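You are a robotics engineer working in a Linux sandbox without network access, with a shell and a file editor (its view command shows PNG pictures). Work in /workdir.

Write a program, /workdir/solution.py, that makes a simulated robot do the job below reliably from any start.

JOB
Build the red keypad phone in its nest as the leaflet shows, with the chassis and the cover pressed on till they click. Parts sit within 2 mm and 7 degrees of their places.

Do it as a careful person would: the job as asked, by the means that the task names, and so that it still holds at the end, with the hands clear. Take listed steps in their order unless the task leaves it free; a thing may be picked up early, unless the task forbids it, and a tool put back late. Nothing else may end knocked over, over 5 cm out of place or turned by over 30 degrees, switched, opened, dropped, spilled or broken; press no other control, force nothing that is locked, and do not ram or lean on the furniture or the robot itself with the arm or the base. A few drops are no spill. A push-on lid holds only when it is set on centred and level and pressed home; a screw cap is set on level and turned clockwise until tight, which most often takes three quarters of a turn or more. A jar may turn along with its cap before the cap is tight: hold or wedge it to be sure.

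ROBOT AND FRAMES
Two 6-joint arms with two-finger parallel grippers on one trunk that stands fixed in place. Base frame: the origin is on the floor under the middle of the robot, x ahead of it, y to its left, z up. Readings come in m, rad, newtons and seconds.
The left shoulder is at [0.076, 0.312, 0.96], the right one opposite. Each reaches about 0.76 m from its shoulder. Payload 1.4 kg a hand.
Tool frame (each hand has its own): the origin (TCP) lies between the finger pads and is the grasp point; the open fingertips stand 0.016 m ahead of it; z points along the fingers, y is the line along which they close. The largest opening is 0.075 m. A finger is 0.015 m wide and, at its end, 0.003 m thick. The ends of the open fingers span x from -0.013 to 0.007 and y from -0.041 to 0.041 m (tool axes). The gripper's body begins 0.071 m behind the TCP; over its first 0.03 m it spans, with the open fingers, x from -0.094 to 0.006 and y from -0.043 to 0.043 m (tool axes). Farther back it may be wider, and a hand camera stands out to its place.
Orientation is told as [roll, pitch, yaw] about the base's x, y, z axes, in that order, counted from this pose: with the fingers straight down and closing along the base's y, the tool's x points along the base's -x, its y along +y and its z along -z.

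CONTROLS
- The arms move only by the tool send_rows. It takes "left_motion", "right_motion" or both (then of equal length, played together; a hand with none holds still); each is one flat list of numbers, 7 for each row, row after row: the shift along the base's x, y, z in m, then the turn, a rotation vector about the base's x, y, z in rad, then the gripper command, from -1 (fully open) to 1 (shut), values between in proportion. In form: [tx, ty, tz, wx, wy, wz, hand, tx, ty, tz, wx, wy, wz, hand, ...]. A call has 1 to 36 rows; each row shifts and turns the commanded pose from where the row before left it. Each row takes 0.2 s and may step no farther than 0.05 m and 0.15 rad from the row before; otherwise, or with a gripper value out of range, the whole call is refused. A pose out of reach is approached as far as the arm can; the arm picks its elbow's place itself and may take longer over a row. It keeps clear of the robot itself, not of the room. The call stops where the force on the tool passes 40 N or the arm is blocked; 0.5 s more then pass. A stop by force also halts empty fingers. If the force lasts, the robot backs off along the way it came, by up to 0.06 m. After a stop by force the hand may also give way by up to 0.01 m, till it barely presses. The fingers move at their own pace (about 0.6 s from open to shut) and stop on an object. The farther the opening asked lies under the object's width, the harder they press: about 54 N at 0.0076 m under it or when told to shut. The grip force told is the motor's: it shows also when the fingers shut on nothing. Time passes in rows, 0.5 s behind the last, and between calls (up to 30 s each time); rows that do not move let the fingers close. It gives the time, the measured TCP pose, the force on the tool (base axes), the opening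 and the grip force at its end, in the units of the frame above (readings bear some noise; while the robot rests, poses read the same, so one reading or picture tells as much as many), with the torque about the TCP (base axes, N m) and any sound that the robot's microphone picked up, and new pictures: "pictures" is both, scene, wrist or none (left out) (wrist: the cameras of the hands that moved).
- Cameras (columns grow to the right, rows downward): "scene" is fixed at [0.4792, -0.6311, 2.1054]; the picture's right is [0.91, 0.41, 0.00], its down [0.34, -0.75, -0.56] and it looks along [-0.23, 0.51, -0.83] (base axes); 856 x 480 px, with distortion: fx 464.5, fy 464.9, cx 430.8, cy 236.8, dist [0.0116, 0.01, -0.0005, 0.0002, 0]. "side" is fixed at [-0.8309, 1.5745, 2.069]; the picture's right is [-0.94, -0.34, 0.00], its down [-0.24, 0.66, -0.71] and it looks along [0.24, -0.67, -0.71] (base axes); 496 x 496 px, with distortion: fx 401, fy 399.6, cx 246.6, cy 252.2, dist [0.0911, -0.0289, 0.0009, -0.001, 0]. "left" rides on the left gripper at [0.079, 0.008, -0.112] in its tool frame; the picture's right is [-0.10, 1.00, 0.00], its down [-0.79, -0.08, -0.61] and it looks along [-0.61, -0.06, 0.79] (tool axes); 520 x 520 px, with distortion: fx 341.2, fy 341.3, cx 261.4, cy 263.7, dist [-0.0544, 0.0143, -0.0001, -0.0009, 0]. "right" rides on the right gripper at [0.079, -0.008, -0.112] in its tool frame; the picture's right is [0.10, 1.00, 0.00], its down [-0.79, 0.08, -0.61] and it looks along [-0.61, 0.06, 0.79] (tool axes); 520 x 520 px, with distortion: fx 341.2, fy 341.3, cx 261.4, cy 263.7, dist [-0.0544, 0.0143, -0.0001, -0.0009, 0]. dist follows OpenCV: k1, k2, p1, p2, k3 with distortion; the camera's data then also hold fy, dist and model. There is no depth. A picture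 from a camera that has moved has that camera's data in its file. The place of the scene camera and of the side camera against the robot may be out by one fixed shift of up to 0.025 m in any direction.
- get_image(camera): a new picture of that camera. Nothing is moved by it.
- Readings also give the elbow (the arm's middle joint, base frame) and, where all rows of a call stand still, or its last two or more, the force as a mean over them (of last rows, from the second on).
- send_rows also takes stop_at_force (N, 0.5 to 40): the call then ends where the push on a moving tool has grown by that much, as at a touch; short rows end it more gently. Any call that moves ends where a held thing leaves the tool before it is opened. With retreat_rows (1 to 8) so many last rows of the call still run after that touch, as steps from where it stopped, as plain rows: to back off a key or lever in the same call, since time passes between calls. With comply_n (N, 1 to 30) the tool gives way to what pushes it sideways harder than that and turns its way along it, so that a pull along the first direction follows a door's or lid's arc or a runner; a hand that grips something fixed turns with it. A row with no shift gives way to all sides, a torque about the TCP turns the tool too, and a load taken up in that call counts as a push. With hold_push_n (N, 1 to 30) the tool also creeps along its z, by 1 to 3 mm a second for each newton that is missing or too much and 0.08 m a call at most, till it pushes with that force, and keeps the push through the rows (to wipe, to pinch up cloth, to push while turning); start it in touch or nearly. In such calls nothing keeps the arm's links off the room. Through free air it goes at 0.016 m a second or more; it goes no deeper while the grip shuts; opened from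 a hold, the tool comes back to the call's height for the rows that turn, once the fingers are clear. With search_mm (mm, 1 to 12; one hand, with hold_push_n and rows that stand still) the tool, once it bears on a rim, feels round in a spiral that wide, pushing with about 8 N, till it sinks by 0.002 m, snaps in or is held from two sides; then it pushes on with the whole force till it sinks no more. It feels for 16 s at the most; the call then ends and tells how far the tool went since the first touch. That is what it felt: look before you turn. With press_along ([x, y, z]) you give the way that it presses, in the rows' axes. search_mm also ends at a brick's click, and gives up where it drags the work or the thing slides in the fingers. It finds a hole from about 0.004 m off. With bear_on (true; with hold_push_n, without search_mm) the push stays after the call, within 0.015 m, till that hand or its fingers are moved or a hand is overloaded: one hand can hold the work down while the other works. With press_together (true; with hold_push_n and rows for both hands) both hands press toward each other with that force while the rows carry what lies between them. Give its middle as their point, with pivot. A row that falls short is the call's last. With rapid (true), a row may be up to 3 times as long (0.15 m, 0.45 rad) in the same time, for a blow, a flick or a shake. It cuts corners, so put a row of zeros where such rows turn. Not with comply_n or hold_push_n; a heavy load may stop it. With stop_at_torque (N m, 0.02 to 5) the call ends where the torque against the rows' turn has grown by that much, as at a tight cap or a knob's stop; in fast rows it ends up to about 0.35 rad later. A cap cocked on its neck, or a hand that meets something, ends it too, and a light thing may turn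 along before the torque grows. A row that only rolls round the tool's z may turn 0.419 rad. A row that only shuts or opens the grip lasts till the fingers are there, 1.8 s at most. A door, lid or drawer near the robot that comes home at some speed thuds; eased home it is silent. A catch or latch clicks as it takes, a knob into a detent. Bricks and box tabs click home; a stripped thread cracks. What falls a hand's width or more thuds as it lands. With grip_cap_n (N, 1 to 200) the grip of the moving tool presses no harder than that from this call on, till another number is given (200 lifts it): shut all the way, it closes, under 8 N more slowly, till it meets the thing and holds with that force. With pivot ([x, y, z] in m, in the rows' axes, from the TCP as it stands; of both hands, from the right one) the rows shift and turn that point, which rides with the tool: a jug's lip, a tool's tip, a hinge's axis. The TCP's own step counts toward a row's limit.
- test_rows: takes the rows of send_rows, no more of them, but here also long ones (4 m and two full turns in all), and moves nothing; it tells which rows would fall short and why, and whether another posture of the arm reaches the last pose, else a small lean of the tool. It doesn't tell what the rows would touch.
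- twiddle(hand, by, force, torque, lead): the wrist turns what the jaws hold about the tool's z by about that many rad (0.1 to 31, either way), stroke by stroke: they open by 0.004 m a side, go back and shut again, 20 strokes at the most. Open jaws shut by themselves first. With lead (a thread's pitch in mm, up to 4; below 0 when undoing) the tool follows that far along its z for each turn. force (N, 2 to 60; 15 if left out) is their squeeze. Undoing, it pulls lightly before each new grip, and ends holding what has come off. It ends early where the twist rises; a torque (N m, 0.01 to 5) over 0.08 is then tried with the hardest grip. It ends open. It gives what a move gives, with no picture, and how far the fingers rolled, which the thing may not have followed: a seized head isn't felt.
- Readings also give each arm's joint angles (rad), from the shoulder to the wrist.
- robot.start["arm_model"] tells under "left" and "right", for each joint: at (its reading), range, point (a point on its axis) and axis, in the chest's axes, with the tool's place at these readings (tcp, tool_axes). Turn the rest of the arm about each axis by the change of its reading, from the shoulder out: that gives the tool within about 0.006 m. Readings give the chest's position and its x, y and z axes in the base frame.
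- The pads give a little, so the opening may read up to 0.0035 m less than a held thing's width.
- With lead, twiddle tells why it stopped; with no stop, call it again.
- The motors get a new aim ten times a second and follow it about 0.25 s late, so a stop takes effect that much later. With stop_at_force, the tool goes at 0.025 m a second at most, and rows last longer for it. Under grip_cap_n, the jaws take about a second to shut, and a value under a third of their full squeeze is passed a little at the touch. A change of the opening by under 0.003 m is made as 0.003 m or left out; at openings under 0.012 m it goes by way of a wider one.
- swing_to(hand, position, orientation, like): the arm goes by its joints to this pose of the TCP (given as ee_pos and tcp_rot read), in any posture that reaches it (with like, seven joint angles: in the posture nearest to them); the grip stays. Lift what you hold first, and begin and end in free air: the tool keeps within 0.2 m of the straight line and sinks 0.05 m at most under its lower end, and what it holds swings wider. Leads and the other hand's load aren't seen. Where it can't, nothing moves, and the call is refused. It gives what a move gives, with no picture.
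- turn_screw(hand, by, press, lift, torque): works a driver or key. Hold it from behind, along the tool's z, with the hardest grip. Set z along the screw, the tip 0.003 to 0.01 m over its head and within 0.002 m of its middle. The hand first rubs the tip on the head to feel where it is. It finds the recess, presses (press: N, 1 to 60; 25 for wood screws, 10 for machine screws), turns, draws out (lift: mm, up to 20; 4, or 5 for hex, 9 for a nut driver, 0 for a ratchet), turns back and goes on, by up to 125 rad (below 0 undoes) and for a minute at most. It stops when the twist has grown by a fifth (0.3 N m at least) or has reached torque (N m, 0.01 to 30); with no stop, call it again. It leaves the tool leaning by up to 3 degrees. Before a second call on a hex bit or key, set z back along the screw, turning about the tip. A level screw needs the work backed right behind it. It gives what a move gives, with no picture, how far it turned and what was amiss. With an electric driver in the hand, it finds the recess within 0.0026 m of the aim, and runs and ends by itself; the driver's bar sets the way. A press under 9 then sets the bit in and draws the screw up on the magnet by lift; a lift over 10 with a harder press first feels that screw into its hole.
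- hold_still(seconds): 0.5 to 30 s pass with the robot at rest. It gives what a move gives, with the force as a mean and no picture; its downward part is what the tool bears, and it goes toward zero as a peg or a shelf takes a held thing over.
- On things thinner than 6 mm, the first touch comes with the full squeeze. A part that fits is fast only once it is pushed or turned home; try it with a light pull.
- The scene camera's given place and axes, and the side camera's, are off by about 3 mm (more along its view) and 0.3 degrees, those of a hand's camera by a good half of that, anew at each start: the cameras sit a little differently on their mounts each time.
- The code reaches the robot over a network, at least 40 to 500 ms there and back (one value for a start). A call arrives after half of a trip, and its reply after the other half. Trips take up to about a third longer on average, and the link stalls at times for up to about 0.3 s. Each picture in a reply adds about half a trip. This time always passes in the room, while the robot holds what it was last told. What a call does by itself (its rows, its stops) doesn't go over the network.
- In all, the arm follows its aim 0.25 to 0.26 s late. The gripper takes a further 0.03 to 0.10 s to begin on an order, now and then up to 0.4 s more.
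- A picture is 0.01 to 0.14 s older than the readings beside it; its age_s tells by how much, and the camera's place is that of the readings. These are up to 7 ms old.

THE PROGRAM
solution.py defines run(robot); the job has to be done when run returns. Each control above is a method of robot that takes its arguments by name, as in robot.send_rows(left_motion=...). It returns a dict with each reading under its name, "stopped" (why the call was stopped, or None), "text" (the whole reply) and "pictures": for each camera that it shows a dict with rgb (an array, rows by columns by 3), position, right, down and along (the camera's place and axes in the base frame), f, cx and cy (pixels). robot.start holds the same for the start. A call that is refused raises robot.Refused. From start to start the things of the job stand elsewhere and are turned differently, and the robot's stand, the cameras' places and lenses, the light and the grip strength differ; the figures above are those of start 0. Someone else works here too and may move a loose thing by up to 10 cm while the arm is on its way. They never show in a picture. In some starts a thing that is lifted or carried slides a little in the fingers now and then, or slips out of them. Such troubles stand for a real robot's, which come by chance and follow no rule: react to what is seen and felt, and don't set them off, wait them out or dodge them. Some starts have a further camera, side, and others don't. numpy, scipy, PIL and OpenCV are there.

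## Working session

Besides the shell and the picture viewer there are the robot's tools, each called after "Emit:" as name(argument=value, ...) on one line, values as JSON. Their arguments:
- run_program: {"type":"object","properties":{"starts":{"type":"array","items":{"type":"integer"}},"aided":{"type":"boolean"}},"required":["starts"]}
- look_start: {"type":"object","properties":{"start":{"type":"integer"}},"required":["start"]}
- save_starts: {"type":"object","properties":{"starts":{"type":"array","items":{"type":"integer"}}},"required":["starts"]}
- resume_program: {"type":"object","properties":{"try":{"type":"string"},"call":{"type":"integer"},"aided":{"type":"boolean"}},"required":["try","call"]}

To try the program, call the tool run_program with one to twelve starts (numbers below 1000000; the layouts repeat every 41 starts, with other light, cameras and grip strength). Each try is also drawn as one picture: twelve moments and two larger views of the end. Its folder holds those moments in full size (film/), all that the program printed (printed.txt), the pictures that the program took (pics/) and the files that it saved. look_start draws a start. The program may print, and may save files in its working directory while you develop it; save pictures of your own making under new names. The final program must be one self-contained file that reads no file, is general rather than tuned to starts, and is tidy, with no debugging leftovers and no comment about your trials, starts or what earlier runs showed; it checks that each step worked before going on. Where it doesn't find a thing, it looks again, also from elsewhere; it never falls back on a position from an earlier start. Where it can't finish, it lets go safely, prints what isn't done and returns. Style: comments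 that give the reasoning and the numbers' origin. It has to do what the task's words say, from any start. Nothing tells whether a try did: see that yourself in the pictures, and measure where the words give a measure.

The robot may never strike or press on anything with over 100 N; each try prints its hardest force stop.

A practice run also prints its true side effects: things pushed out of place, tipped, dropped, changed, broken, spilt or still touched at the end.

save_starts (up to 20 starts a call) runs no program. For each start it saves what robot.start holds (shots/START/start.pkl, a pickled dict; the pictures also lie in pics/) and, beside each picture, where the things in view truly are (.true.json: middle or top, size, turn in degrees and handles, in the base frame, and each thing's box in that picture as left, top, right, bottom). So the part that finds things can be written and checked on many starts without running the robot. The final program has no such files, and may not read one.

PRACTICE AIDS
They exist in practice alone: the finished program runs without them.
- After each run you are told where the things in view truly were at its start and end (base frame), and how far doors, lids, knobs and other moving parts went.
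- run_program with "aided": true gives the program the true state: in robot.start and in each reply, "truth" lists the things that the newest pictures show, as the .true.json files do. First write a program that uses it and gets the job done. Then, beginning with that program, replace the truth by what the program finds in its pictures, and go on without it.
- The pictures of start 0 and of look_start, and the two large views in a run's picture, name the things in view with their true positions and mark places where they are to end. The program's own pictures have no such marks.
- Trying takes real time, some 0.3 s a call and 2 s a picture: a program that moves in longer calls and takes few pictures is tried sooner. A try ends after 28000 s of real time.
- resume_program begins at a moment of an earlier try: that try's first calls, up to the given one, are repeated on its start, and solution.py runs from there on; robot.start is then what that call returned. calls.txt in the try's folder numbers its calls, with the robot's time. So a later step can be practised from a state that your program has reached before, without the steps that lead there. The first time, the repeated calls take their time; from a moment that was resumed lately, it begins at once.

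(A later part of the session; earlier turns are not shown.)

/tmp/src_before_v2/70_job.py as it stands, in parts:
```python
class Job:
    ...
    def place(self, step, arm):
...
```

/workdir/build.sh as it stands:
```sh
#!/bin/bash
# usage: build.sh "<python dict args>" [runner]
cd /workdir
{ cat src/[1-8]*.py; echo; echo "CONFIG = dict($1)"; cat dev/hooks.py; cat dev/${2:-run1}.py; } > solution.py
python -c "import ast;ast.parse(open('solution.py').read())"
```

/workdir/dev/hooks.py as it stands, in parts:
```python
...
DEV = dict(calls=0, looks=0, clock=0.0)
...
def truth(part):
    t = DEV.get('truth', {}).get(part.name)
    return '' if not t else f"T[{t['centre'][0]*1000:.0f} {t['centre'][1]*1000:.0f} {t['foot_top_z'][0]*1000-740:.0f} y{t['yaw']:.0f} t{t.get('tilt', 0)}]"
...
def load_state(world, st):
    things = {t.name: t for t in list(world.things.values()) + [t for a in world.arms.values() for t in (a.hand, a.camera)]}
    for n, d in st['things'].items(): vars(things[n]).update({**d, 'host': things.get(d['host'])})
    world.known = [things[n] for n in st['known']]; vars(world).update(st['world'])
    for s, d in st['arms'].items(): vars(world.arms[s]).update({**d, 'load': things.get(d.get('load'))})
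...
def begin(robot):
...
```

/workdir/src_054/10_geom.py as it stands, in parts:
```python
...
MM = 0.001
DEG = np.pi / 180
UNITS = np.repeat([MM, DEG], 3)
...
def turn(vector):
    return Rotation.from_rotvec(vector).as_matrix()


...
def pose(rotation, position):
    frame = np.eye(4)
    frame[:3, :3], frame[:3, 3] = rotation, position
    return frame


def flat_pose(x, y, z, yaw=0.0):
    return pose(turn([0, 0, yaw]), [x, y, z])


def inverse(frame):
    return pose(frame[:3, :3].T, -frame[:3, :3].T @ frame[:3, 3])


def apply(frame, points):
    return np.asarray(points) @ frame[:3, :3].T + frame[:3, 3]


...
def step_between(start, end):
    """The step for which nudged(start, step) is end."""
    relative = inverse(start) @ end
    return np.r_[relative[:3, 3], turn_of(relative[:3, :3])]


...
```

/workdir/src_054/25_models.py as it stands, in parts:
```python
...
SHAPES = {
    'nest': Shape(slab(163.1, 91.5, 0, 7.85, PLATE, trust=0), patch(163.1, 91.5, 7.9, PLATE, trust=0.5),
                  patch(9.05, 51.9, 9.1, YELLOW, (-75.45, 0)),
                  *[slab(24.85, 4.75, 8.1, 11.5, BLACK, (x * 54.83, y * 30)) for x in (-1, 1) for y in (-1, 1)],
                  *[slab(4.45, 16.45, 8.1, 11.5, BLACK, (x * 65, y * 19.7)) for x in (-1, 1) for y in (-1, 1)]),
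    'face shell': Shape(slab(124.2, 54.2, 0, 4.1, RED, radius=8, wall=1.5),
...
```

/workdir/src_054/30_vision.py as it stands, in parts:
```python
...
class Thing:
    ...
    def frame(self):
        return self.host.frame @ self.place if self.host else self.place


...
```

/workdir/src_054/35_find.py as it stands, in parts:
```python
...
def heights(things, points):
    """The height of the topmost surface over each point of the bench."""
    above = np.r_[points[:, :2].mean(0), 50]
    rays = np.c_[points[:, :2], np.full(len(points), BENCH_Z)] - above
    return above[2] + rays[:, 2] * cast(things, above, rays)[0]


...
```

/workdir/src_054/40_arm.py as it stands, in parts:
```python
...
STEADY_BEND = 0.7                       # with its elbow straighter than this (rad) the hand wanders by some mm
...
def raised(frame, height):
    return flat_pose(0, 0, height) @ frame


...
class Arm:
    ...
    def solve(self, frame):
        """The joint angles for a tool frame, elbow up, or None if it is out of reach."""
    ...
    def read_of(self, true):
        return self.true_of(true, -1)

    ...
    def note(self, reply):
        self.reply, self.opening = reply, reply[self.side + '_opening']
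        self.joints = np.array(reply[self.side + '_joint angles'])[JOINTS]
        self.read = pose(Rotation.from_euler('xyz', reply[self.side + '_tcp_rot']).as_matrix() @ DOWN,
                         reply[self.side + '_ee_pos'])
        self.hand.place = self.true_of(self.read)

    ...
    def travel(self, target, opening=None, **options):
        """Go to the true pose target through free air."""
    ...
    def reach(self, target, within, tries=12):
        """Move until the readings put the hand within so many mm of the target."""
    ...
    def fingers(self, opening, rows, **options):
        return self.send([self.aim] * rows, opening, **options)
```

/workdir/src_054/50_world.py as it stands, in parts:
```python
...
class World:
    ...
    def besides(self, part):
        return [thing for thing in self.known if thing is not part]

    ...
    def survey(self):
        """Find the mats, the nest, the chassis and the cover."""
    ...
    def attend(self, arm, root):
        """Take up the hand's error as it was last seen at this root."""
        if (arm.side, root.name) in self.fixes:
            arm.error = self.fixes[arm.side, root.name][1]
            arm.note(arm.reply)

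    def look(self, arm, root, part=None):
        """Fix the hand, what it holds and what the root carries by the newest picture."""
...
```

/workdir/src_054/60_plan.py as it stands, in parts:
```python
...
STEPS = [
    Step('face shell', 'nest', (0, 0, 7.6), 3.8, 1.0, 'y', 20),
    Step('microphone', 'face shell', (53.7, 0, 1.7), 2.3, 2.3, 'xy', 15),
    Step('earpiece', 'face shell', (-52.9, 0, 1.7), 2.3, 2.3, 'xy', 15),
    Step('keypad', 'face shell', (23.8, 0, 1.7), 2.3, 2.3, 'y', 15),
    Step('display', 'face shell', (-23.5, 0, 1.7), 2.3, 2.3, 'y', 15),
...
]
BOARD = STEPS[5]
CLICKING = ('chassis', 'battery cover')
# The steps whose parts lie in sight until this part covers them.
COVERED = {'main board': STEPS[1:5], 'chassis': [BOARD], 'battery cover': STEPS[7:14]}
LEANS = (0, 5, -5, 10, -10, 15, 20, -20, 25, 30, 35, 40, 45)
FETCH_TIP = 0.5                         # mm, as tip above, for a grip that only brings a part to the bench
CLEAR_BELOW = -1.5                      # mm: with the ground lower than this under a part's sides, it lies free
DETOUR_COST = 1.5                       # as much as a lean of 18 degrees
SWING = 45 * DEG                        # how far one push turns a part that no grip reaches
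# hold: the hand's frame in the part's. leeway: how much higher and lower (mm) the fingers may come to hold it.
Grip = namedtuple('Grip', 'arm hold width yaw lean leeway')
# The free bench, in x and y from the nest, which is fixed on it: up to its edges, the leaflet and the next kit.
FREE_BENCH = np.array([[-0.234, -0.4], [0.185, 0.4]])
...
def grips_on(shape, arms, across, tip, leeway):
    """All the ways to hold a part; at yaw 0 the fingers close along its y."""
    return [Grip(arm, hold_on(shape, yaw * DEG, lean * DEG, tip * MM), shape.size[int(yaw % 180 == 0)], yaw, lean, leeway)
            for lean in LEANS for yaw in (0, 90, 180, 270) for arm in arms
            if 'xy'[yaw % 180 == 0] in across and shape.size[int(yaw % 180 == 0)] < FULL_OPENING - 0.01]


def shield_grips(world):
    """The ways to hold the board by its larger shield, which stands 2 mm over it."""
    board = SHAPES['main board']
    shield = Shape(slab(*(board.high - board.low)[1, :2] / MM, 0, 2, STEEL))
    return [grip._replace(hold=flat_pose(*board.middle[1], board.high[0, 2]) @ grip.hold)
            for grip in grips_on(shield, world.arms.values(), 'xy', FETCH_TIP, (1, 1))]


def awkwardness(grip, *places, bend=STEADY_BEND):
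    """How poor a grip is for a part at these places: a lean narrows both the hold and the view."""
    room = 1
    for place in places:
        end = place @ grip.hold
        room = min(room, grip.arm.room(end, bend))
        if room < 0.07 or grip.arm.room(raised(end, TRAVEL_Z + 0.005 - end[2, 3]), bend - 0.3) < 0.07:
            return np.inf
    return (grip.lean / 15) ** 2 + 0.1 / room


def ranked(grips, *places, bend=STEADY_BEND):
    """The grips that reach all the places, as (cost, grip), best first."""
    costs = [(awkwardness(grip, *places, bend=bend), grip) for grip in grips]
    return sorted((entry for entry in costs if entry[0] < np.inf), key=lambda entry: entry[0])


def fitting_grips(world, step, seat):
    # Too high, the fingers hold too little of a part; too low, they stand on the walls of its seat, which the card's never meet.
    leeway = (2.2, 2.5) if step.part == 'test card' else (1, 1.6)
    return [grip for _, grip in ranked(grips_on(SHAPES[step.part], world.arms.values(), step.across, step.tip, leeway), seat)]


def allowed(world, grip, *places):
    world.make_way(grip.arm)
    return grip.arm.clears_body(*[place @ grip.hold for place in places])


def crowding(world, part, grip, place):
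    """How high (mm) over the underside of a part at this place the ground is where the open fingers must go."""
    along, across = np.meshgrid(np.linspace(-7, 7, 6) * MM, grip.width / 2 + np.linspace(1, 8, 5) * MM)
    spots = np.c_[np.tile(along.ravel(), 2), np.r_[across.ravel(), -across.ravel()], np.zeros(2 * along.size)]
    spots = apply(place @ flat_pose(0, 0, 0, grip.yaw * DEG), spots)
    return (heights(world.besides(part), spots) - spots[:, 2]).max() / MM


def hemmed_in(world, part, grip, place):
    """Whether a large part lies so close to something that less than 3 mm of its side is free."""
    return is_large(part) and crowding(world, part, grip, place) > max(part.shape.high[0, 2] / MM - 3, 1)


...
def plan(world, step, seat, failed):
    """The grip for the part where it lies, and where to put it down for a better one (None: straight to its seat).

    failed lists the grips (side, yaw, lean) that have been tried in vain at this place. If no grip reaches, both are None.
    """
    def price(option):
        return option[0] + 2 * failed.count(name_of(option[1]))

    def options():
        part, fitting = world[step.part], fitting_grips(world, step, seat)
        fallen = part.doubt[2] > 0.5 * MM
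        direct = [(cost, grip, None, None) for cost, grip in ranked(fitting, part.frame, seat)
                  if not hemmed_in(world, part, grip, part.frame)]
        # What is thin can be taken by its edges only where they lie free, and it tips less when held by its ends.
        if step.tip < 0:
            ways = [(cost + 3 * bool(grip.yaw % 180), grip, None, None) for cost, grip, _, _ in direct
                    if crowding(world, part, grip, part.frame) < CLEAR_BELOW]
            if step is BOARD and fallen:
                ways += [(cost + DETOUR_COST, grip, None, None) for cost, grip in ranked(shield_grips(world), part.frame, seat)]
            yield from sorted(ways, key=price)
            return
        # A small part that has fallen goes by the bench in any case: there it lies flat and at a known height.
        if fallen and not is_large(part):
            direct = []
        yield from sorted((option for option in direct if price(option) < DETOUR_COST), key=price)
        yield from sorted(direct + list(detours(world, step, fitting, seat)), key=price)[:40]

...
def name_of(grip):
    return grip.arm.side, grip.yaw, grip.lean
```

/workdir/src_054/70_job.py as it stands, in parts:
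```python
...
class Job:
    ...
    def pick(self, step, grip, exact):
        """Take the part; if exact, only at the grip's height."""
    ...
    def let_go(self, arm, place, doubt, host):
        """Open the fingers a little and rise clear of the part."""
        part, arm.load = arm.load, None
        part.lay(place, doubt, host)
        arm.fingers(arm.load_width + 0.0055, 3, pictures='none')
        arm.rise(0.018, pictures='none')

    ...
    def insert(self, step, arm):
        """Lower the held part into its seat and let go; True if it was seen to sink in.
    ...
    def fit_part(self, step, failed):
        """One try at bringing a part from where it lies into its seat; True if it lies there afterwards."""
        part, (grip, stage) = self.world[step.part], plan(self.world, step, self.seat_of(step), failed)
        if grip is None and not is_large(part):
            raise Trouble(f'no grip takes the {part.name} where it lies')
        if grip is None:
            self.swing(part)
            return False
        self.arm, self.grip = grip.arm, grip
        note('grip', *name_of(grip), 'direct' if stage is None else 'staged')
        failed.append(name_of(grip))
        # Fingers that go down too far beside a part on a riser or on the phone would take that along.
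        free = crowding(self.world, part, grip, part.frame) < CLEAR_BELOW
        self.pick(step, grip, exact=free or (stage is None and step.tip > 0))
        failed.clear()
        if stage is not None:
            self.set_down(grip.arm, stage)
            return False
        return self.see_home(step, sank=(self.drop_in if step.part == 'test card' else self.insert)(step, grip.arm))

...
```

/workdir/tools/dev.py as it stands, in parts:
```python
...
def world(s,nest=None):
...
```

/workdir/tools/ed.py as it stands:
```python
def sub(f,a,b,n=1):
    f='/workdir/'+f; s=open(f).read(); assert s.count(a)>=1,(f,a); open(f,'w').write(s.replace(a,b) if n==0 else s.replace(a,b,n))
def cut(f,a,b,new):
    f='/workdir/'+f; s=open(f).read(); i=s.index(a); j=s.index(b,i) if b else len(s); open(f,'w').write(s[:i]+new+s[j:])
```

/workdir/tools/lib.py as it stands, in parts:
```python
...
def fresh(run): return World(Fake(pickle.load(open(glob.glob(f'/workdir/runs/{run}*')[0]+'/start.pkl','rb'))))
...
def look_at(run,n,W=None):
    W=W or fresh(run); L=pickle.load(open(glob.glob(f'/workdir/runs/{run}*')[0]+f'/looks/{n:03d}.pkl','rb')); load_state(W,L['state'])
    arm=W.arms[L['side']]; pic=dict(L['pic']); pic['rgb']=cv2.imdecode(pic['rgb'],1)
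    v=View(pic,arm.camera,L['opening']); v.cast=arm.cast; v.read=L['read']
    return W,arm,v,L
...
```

```bash
cd /workdir && f() { awk "/=== step $2 /,/=== step $(($2+1)) /" runs/054_start$1/log.txt | grep -v -E 'make out|  at |weak look|push |stir|pick |insert' | sed -E 's/slid \[[^]]*\]//; s/ +/ /g' | cut -c1-150; }; f 201 5; f 201 6; echo; echo; f 169 6 | grep -v 'rest .* T\[.* 9 y.*t0'; grep -l FORCED runs/054*/log.txt
```

```text
[342|86|770] === step 5 main board
[344|88|781] rest [-0.4 0.5 1.0 0.1 14.9 0.7] lift 2.11 [6.7 4.3 7.5 5.0 5.4] 0.76 T[485 -145 9 y-90 t0]
[344|88|781] rest [ 0.1 0.5 -0.1 0.1 1.1 0.1] lift -0.06 [7.6 6.0 6.2 5.4 4.6] 0.67 T[485 -38 9 y-90 t0]
[344|88|781] rest [-0.1 -0.2 -0.0 0.3 0.1 0.1] lift -0.00 [10.1 9.4 9.6 9.6 9.7] 0.71 T[484 -114 9 y-90 t0]
[344|88|781] rest [-0.4 -0.2 0.1 0.6 0.6 0.1] lift 0.26 [8.5 6.7 7.8 6.6 7.0] 0.68 T[484 -67 9 y-90 t0]
[344|88|781] suspect microphone
[346|90|799] rest [ 0.3 0.4 0.1 0.4 2.5 -0.7] lift 0.27 [6.8 6.3 6.8 5.7 5.5] 0.86 T[485 -145 9 y-90 t0]
[347|90|799] grip right 180 35 direct
[362|94|831] held [ 0.2 -0.2 1.7 -2.4 0.0 -0.4] slant 1.93 (0.89 151) opening -0.70 16.50 T[419 163 10 y-89 t2]
[400|97|881] down [-0.1 0.6 2.2 -0.4 0.3 0.1] T[484 -91 16 y-90 t0]
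[441|100|933] down [-1.2 0.5 1.7 0.4 0.2 -0.0] T[484 -90 16 y-90 t1]
[475|102|974] down [-1.6 0.5 1.6 -0.3 0.8 0.0] T[485 -90 16 y-90 t0]
[509|104|1017] down [-1.5 0.7 1.7 0.3 0.3 -0.2] T[485 -90 16 y-90 t1]
[537|106|1053] down [-1.0 0.7 1.8 0.2 0.5 -0.2] T[485 -90 16 y-90 t1]
[569|108|1092] down [-0.8 0.7 1.5 -0.3 -0.0 -0.1] T[485 -90 15 y-90 t1]
[574|110|1109] rest [ 0.1 -0.9 1.8 -2.9 0.0 0.8] lift 2.91 [8.9 8.5 8.8 8.7 8.8] 0.73 T[483 -91 15 y-89 t4]
[581|112|1125] ramp [ 0 -1] right [-0.6 -0.4 -0.2] T[483 -91 15 y-89 t4]
[592|114|1146] rest [-0.0 0.0 0.6 0.9 -0.1 -0.1] lift 0.83 [8.8 8.9 8.5 9.1 8.6] 0.73 T[484 -90 14 y-90 t0]
[592|114|1146] === step 6 chassis
[592|114|1146] === step 6 chassis
[594|116|1160] rest [-0.0 0.1 0.3 1.0 -0.1 -0.1] lift 0.61 [9.8 9.3 9.2 9.1 9.0] 0.73 T[484 -90 14 y-90 t0]
[595|116|1160] grip right 0 -5 direct
[609|120|1187] held [-1.1 -0.0 0.7 0.2 0.1 0.3] slant 0 (0.69 274) opening -0.40 22.70 T[396 -298 3 y-38 t0]
[653|124|1257] down [-1.3 0.9 1.9 0.2 1.3 0.4] T[485 -90 12 y-89 t1]
[702|126|1325] down [-1.4 1.1 1.6 -0.4 0.4 0.4] T[485 -89 13 y-90 t1]
[754|128|1397] down [-1.5 0.9 1.9 -0.3 1.2 0.3] T[485 -89 12 y-90 t2]
[786|130|1444] down [-1.4 1.1 1.3 -0.4 0.3 0.3] T[485 -89 13 y-90 t1]
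[821|132|1498] down [-1.1 1.0 1.4 0.1 0.5 0.3] T[485 -90 13 y-90 t1]
[860|134|1556] down [-1.5 1.0 1.7 0.1 1.3 0.3] T[485 -89 13 y-90 t1]
[865|136|1574] rest [-0.9 0.8 0.7 -0.3 1.2 0.5] lift 1.59 [6.5 5.7 6.3 6.2 6.2] 0.95 T[485 -89 13 y-89 t1]
[866|136|1574] grip right 180 5 direct
[882|140|1613] held [-1.1 0.0 -0.1 0.4 0.2 0.1] slant 0 (0.71 247) opening -0.40 22.10 T[485 -89 13 y-90 t1]
[896|143|1638] down [-0.4 0.4 -0.0 0.1 0.2 -0.1] T[484 -90 13 y-90 t1]
[901|145|1653] rest [-0.1 0.6 0.0 0.8 0.6 0.2] lift 0.52 [6.8 5.8 6.2 6.0 6.1] 0.95 T[484 -90 13 y-90 t0]
[906|146|1678] touch [ 0.1 -1.0 -0.3]
[919|146|1702] reply: right hand out of reach, approached as far as the arm can: row 4 (row 4: joint 4 at its end (1 is at the shoulder); short by 0.0
[930|147|1726] touch [ 0.0 1.9 -4.4]
[935|147|1735] reply: heard: snap
[936|147|1737] reply: heard: pop
[937|147|1739] pressed {'snap', 'pop'} T[483 -91 13 y-90 t0]
[949|151|1763] held [-0.7 0.0 -0.3 0.3 0.1 0.0] slant 0 (0.7 246) opening -0.40 21.80 T[485 -90 13 y-91 t0]
[952|152|1773] stage [-0.4 1.2 -0.6 -0.1 -0.2 0.3] T[371 -92 22 y-60 t1]
[953|152|1774] stage [ 1.3 0.9 -1.2 -0.1 -0.1 -0.0] T[371 -92 22 y-60 t1]
[959|154|1791] rest [-0.0 0.1 0.2 1.0 -0.0 -0.2] lift 0.52 [9.9 9.4 9.3 9.2 9.5] 0.75 T[484 -91 14 y-90 t0]
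[960|154|1791] grip right 180 5 direct
[977|158|1828] held [ 0.6 0.0 0.0 0.1 0.1 -0.1] slant 0 (0.72 271) opening -0.40 22.40 T[371 -90 1 y-59 t0]
[992|161|1857] down [ 0.4 0.9 0.2 -0.0 0.1 -0.1] T[485 -90 13 y-90 t1]
[997|163|1872] rest [ 0.6 0.6 -0.1 0.6 0.3 0.1] lift 0.06 [6.8 6.0 6.0 6.2 6.2] 0.95 T[485 -91 13 y-90 t0]
[1002|164|1895] touch [ 0.2 -0.7 -0.9]
[1006|164|1902] reply: heard: snap
[1008|164|1906] pressed {'snap'} T[485 -91 13 y-90 t0]
[1008|164|1906] === step 7 vibration motor


[321|88|661] === step 6 chassis
[323|90|673] rest [ 0.1 0.1 -0.0 0.3 0.0 -0.6] lift -0.02 [10.1 9.5 9.6 9.5 9.5] 0.76 T[384 10 14 y-91 t0]
[324|90|673] grip left 0 0 direct
[337|94|699] held [ 0.1 -0.0 1.1 -0.0 -0.2 -0.0] slant 0 (0.76 351) opening -0.40 23.70 T[254 -53 0 y21 t0]
[352|97|727] down [ 0.1 0.4 0.7 0.2 -1.6 -0.1] T[385 10 13 y-90 t1]
[357|99|742] rest [-0.0 0.5 0.8 -0.4 -1.3 0.5] lift 1.92 [6.8 6.3 6.2 6.3 6.3] 0.96 T[385 10 12 y-89 t2]
[358|99|742] grip left 0 0 direct
[375|103|784] held [-0.3 -0.1 -0.5 0.1 -0.2 0.2] slant 0 (0.81 316) opening -0.40 22.30 T[384 10 12 y-89 t2]
[404|106|826] down [0.6 0.4 0.3 0.2 0.3 0.1] T[385 9 13 y-90 t1]
[409|108|840] rest [ 0.1 0.2 0.1 0.7 -0.1 0.5] lift 0.36 [6.7 6.1 6.2 6.2 6.2] 0.95 T[384 10 13 y-89 t0]
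[414|109|862] touch [-1.1 1.6 -0.2]
[423|109|877] reply: stopped in row 3 (left hand): the arm was blocked (hand on something outside); the commanded pose is now the measured one
[430|110|887] touch [-0.9 -0.8 -1.0]
[437|110|898] reply: stopped in row 3 (left hand): the force on the tool passed its limit at 40 N (the readings are from after the stop); the commande
[449|111|919] touch [ 2.0 -1.9 -4.5]
[459|111|936] pressed set() T[384 9 13 y-90 t0]
[478|115|967] held [ 2.0 -0.0 0.8 0.1 -0.6 0.1] slant 0 (0.8 308) opening -0.40 23.10 T[384 9 14 y-91 t0]
[482|116|978] stage [-1.1 -1.0 -2.0 0.0 -0.2 0.2] T[249 6 23 y31 t1]
[483|116|980] stage [-0.5 -0.8 -3.6 -0.2 0.2 0.1] T[249 6 23 y31 t1]
[484|116|981] stage [-0.5 -0.8 -3.7 -0.2 0.2 0.2] T[249 6 23 y31 t1]
[490|118|998] rest [ 0.1 0.2 0.9 3.2 -0.0 -0.6] lift 2.15 [9.9 9.3 9.4 9.4 9.4] 0.75 T[384 9 14 y-91 t3]
[490|118|998] suspect main board
[492|120|1008] rest [ 0.2 0.2 1.0 3.3 -0.0 -0.6] lift 2.25 [9.6 9.3 9.4 9.3 9.4] 0.75 T[384 9 14 y-91 t3]
[496|122|1024] ramp [0 1] left [ 0.1 -0.4 0.6] T[384 9 14 y-91 t3]
[507|124|1048] rest [ 0.3 -0.6 1.1 2.8 -0.0 0.0] lift 2.12 [8.9 8.4 7.9 8.2 7.4] 0.75 T[383 9 14 y-90 t3]
[512|126|1068] ramp [1 0] right [ 0.1 0.3 -0.4] T[383 9 14 y-90 t3]
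[523|128|1090] rest [-0.8 -0.6 1.1 3.0 0.1 0.1] lift 2.21 [8.8 8.7 8.4 8.6 8.4] 0.78 T[383 10 14 y-90 t3]
[539|130|1124] ramp [-1 0] left [ 0.1 -0.3 0.3] T[383 10 14 y-90 t3]
[551|132|1145] rest [ 0.8 -0.7 1.4 3.8 -0.4 -1.1] lift 2.91 [9.8 9.6 9.6 9.6 9.5] 0.76 T[383 9 14 y-91 t4]
[561|134|1172] ramp [1 0] right [0.4 0.1 0.4] T[383 9 14 y-91 t4]
[573|136|1194] rest [-1.0 -0.6 1.2 3.1 -0.0 0.1] lift 2.39 [8.5 8.7 8.2 8.5 8.1] 0.78 T[383 11 14 y-90 t3]
[583|138|1221] ramp [-1 0] left [ 1.0 0.8 -0.5] T[383 11 14 y-90 t3]
[595|140|1243] rest [ 0.5 -0.6 1.1 3.4 0.0 -0.1] lift 2.38 [9.8 9.7 9.6 9.7 9.6] 0.76 T[383 9 14 y-90 t3]
[604|142|1264] ramp [0 1] left [ 0.3 0.0 -0.7] T[383 9 14 y-90 t3]
[615|144|1286] rest [ 0.8 -0.6 1.1 2.8 0.1 -0.1] lift 2.09 [8.5 8.0 8.2 8.2 7.7] 0.74 T[383 9 14 y-90 t3]
[616|144|1286] grip left 0 0 direct
[630|148|1314] held [ 1.3 -0.1 0.2 -0.1 -0.2 0.2] slant 0 (0.79 355) opening -0.40 24.40 T[246 4 0 y31 t0]
[645|151|1342] down [ 0.4 0.3 -0.1 0.2 -0.1 0.1] T[384 10 13 y-90 t1]
[650|153|1358] rest [-0.6 -0.2 -0.4 1.1 -0.1 0.2] lift -0.06 [6.0 5.5 5.2 5.5 4.8] 0.96 T[384 10 13 y-89 t0]
[655|154|1381] touch [ 0.6 -0.8 -1.8]
[659|154|1388] reply: heard: snap
[661|154|1391] pressed {'snap'} T[384 10 13 y-89 t0]
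[661|154|1391] === step 7 vibration motor
runs/054_start163/log.txt
runs/054_start168/log.txt
runs/054_start197/log.txt
```

```bash
cd /workdir && grep -h -E 'Error|Refused' runs/04[5-9]*/printed.txt runs/05*/printed.txt | cut -c1-150 | sort | uniq -c | sort -rn | head; cat > /tmp/e.py <<'E'
from ed import *
f='src/60_plan.py'
sub(f,"BOARD = STEPS[5]\n","BOARD, CARD = STEPS[5], STEPS[12]\n")
sub(f,"""LEANS = (0, 5, -5, 10, -10, 15, 20, -20, 25, 30, 35, 40, 45)
""","""LEANS = (0, 5, -5, 10, -10, 15, 20, -20, 25, 30, 35, 40, 45)
ROLLS = (3, -3, 6, -6, 9, -9, 12, -12)  # degrees; beyond 12 the upper finger would pass over the card
""")
sub(f,"""# hold: the hand's frame in the part's. leeway: how much higher and lower (mm) the fingers may come to hold it.
Grip = namedtuple('Grip', 'arm hold width yaw lean leeway')""","""# hold: the hand's frame in the part's. leeway: how much higher and lower (mm) the fingers may come to hold it.
# The hand leans about the line along which its fingers close, and rolls that line out of level.
Grip = namedtuple('Grip', 'arm hold width yaw lean leeway roll', defaults=[0])""")
sub(f,"""def shield_grips(world):""","""def card_grips(world):
    \"\"\"The ways to hold the card. Each degree of roll lets the hand take it by its ends 3 mm farther off.\"\"\"
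    level = grips_on(SHAPES[CARD.part], world.arms.values(), CARD.across, CARD.tip, (2.2, 2.5))
    # Rolled, the lower finger has to stay off the mat, and the upper one has less to spare.
    return level + [grip._replace(hold=pose(turn([roll * DEG, 0, 0]), [0, 0, 0.1 * abs(roll) * MM]) @ grip.hold,
                                  leeway=(2.2 - 0.15 * abs(roll), 2.5), roll=roll)
                    for grip in level for roll in ROLLS if grip.yaw % 180 == 0 and grip.lean in (0, 10, -10, 20, -20)]


def shield_grips(world):""")
sub(f,"return (grip.lean / 15) ** 2 + 0.1 / room","return (grip.lean / 15) ** 2 + (grip.roll / 8) ** 2 + 0.1 / room")
cut(f,"def fitting_grips(world, step, seat):","def allowed(","""def fitting_grips(world, step, seat):
    \"\"\"The grips with which a part can be put into its seat, best first.\"\"\"
    # Too high, the fingers hold too little of a part; too low, they stand on the walls of its seat.
    grips = card_grips(world) if step is CARD else grips_on(SHAPES[step.part], world.arms.values(), step.across, step.tip, (1, 1.6))
    return [grip for _, grip in ranked(grips, seat)]


""")
cut(f,"def crowding(world, part, grip, place):","def hemmed_in(","""def crowding(world, part, grip, place):
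    \"\"\"How high (mm) over the lower edges of a part at this place the ground is where the open fingers must go.\"\"\"
    # A card that has shifted on its riser is pushed back by the fingers, which come down 3.5 mm from it.
    gaps = np.linspace(3.5 if part.name == CARD.part else 1, 8, 5) * MM
    along, gap, side = (values.ravel() for values in np.meshgrid(np.linspace(-7, 7, 6) * MM, gaps, (-1, 1)))
    edges, spots = (apply(place @ flat_pose(0, 0, 0, grip.yaw * DEG), np.c_[along, side * (grip.width / 2 + out), 0 * along])
                    for out in (0, gap))
    return (heights(world.besides(part), spots) - edges[:, 2]).max() / MM


""")
sub(f,"failed lists the grips (side, yaw, lean) that have been tried in vain at this place. If no grip reaches, both are None.",
      "failed lists the names of the grips that have been tried in vain at this place. If no grip reaches, both are None.")
sub(f,"""        direct = [(cost, grip, None, None) for cost, grip in ranked(fitting, part.frame, seat)
""","""        # Held by its sides the card may flip; held by its ends it doesn't, which is worth a less steady arm.
        direct = [(cost + 6 * (step is CARD and grip.yaw % 180 > 0), grip, None, None)
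                  for cost, grip in ranked(fitting, part.frame, seat, bend=0.55 if step is CARD else STEADY_BEND)
""")
sub(f,"""        # What is thin can be taken by its edges only where they lie free, and it tips less when held by its ends.
        if step.tip < 0:
            ways = [(cost + 3 * bool(grip.yaw % 180), grip, None, None) for cost, grip, _, _ in direct
                    if crowding(world, part, grip, part.frame) < CLEAR_BELOW]
""","""        # What is thin can be taken by its edges only where they lie free.
        if step.tip < 0:
            ways = [option for option in direct if crowding(world, part, option[1], part.frame) < CLEAR_BELOW]
""")
sub(f,"return grip.arm.side, grip.yaw, grip.lean","return grip.arm.side, grip.yaw, grip.lean, grip.roll")
f='src/70_job.py'
sub(f,"(self.drop_in if step.part == 'test card' else self.insert)","(self.drop_in if step is CARD else self.insert)")
E
PYTHONPATH=tools:$PYTHONPATH python /tmp/e.py && cat > /tmp/d.py <<'E'
import sys; sys.path.insert(0,'/workdir/tools')
from lib import *
import lib
def yes(*a): return True
lib.allowed=yes
W,arm,v,L=look_at('054_start171',12)
st=STEPS[0]; seat=W['nest'].frame@flat_pose(*np.array(st.seat)*MM)
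g,s=plan(W,st,seat,[]); print(g and name_of(g),s is None, crowding(W,W['face shell'],g,W['face shell'].frame))
for r in (161,162,163,164,167,168,169,174,197,200):
    W=fresh(f'054_start{r}'); load_state(W,pickle.load(open(f'runs/054_start{r}/check12.pkl','rb'))['state'])
    seat=W['chassis'].frame@flat_pose(*np.array(CARD.seat)*MM); t=time.time()
    g,s=plan(W,CARD,seat,[]); p=W['test card']
    print(r,p.frame[:2,3],name_of(g),'bend',g.arm.solve(g.arm.read_of(p.frame@g.hold))[2].round(2),g.arm.solve(g.arm.read_of(seat@g.hold))[2].round(2),round(time.time()-t,1))
E
python /tmp/d.py
```

```text
      9 ValueError: Unknown format code 'g' for object of type 'str'
      1 numpy.linalg.LinAlgError: SVD did not converge
      1 RuntimeError: call budget
      1     raise LinAlgError("SVD did not converge")
      1     if s.n > CONFIG.get('most', 1200) or DEV['clock'] > CONFIG.get('clock', 9999): raise RuntimeError('call budget')
('left', 0, 5, 0) True -0.4063661835740362
161 [ 0.55 -0.39] ('right', 180, 0, 0) bend 1.04 1.33 3.2
162 [ 0.63 -0.27] ('right', 180, 20, 9) bend 0.85 1.03 4.0
163 [ 0.54 -0.31] ('right', 180, 0, 0) bend 1.24 1.16 3.5
164 [ 0.61 -0.24] ('right', 180, 20, 12) bend 0.85 1.01 3.5
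167 [ 0.44 -0.3 ] ('right', 180, 5, 0) bend 1.76 0.89 3.4
168 [ 0.45 -0.28] ('right', 180, 0, 0) bend 1.78 1.17 4.5
169 [ 0.48 -0.27] ('right', 180, 0, 0) bend 1.54 1.16 3.9
174 [ 0.6  -0.24] ('right', 180, 20, 6) bend 0.89 0.89 3.1
197 [ 0.58 -0.28] ('right', 180, 10, 6) bend 1.0 0.9 3.0
200 [ 0.6  -0.23] ('right', 180, 20, 6) bend 0.94 0.95 2.6
```

```bash
cd /workdir && grep -l SVD runs/04[5-9]*/printed.txt runs/05*/printed.txt; cat > dev/exp21.py <<'E'
def run(robot):
    job, index = begin(robot)
    try:
        world = job.world
        world.survey()
        step = CARD; part = world[step.part]; mat = world['right mat']
        home = part.place
        seat = raised(world['nest'].frame, 0.022)
        for round in range(4):
            grip, stage = plan(world, step, seat, [])
            job.arm, job.grip, arm = grip.arm, grip, grip.arm
            note('grip', *name_of(grip), part.frame[:2, 3] / MM)
            job.pick(step, grip, exact=True)
            if round == 0:
                world.attend(arm, world['nest'])
                arm.travel(raised(seat, 0.012) @ inverse(part.place))
                world.look(arm, world['nest'], part)
                note('over ', part.frame[:3, 3] / MM, step_between(seat, part.frame) / UNITS, 'slid', step_between(part.expected, part.place) / UNITS, truth(part))
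                world.attend(arm, mat)
            arm.travel(raised(mat.frame @ home, 0.012) @ inverse(part.place))
            world.look(arm, mat, part)
            note('back ', step_between(mat.frame @ home, part.frame) / UNITS, 'slid', step_between(part.expected, part.place) / UNITS, truth(part))
            arm.reach(raised(mat.frame @ home, 0.001) @ inverse(part.place), (1.5, 1.5, 1), 10)
            job.let_go(arm, mat.frame @ home, (2, 2, 0.1, 0.1, 0.1, 3), mat)
            arm.fingers(arm.opening + 0.006, 2)
            world.look(arm, mat, part)
        print('done', DEV['calls'], DEV['looks'])
    except Exception: print(''.join(traceback.format_exc().splitlines(True)[-5:]))
E
./build.sh "most=400, clock=270" exp21
```

```text
runs/050_start154/printed.txt
```

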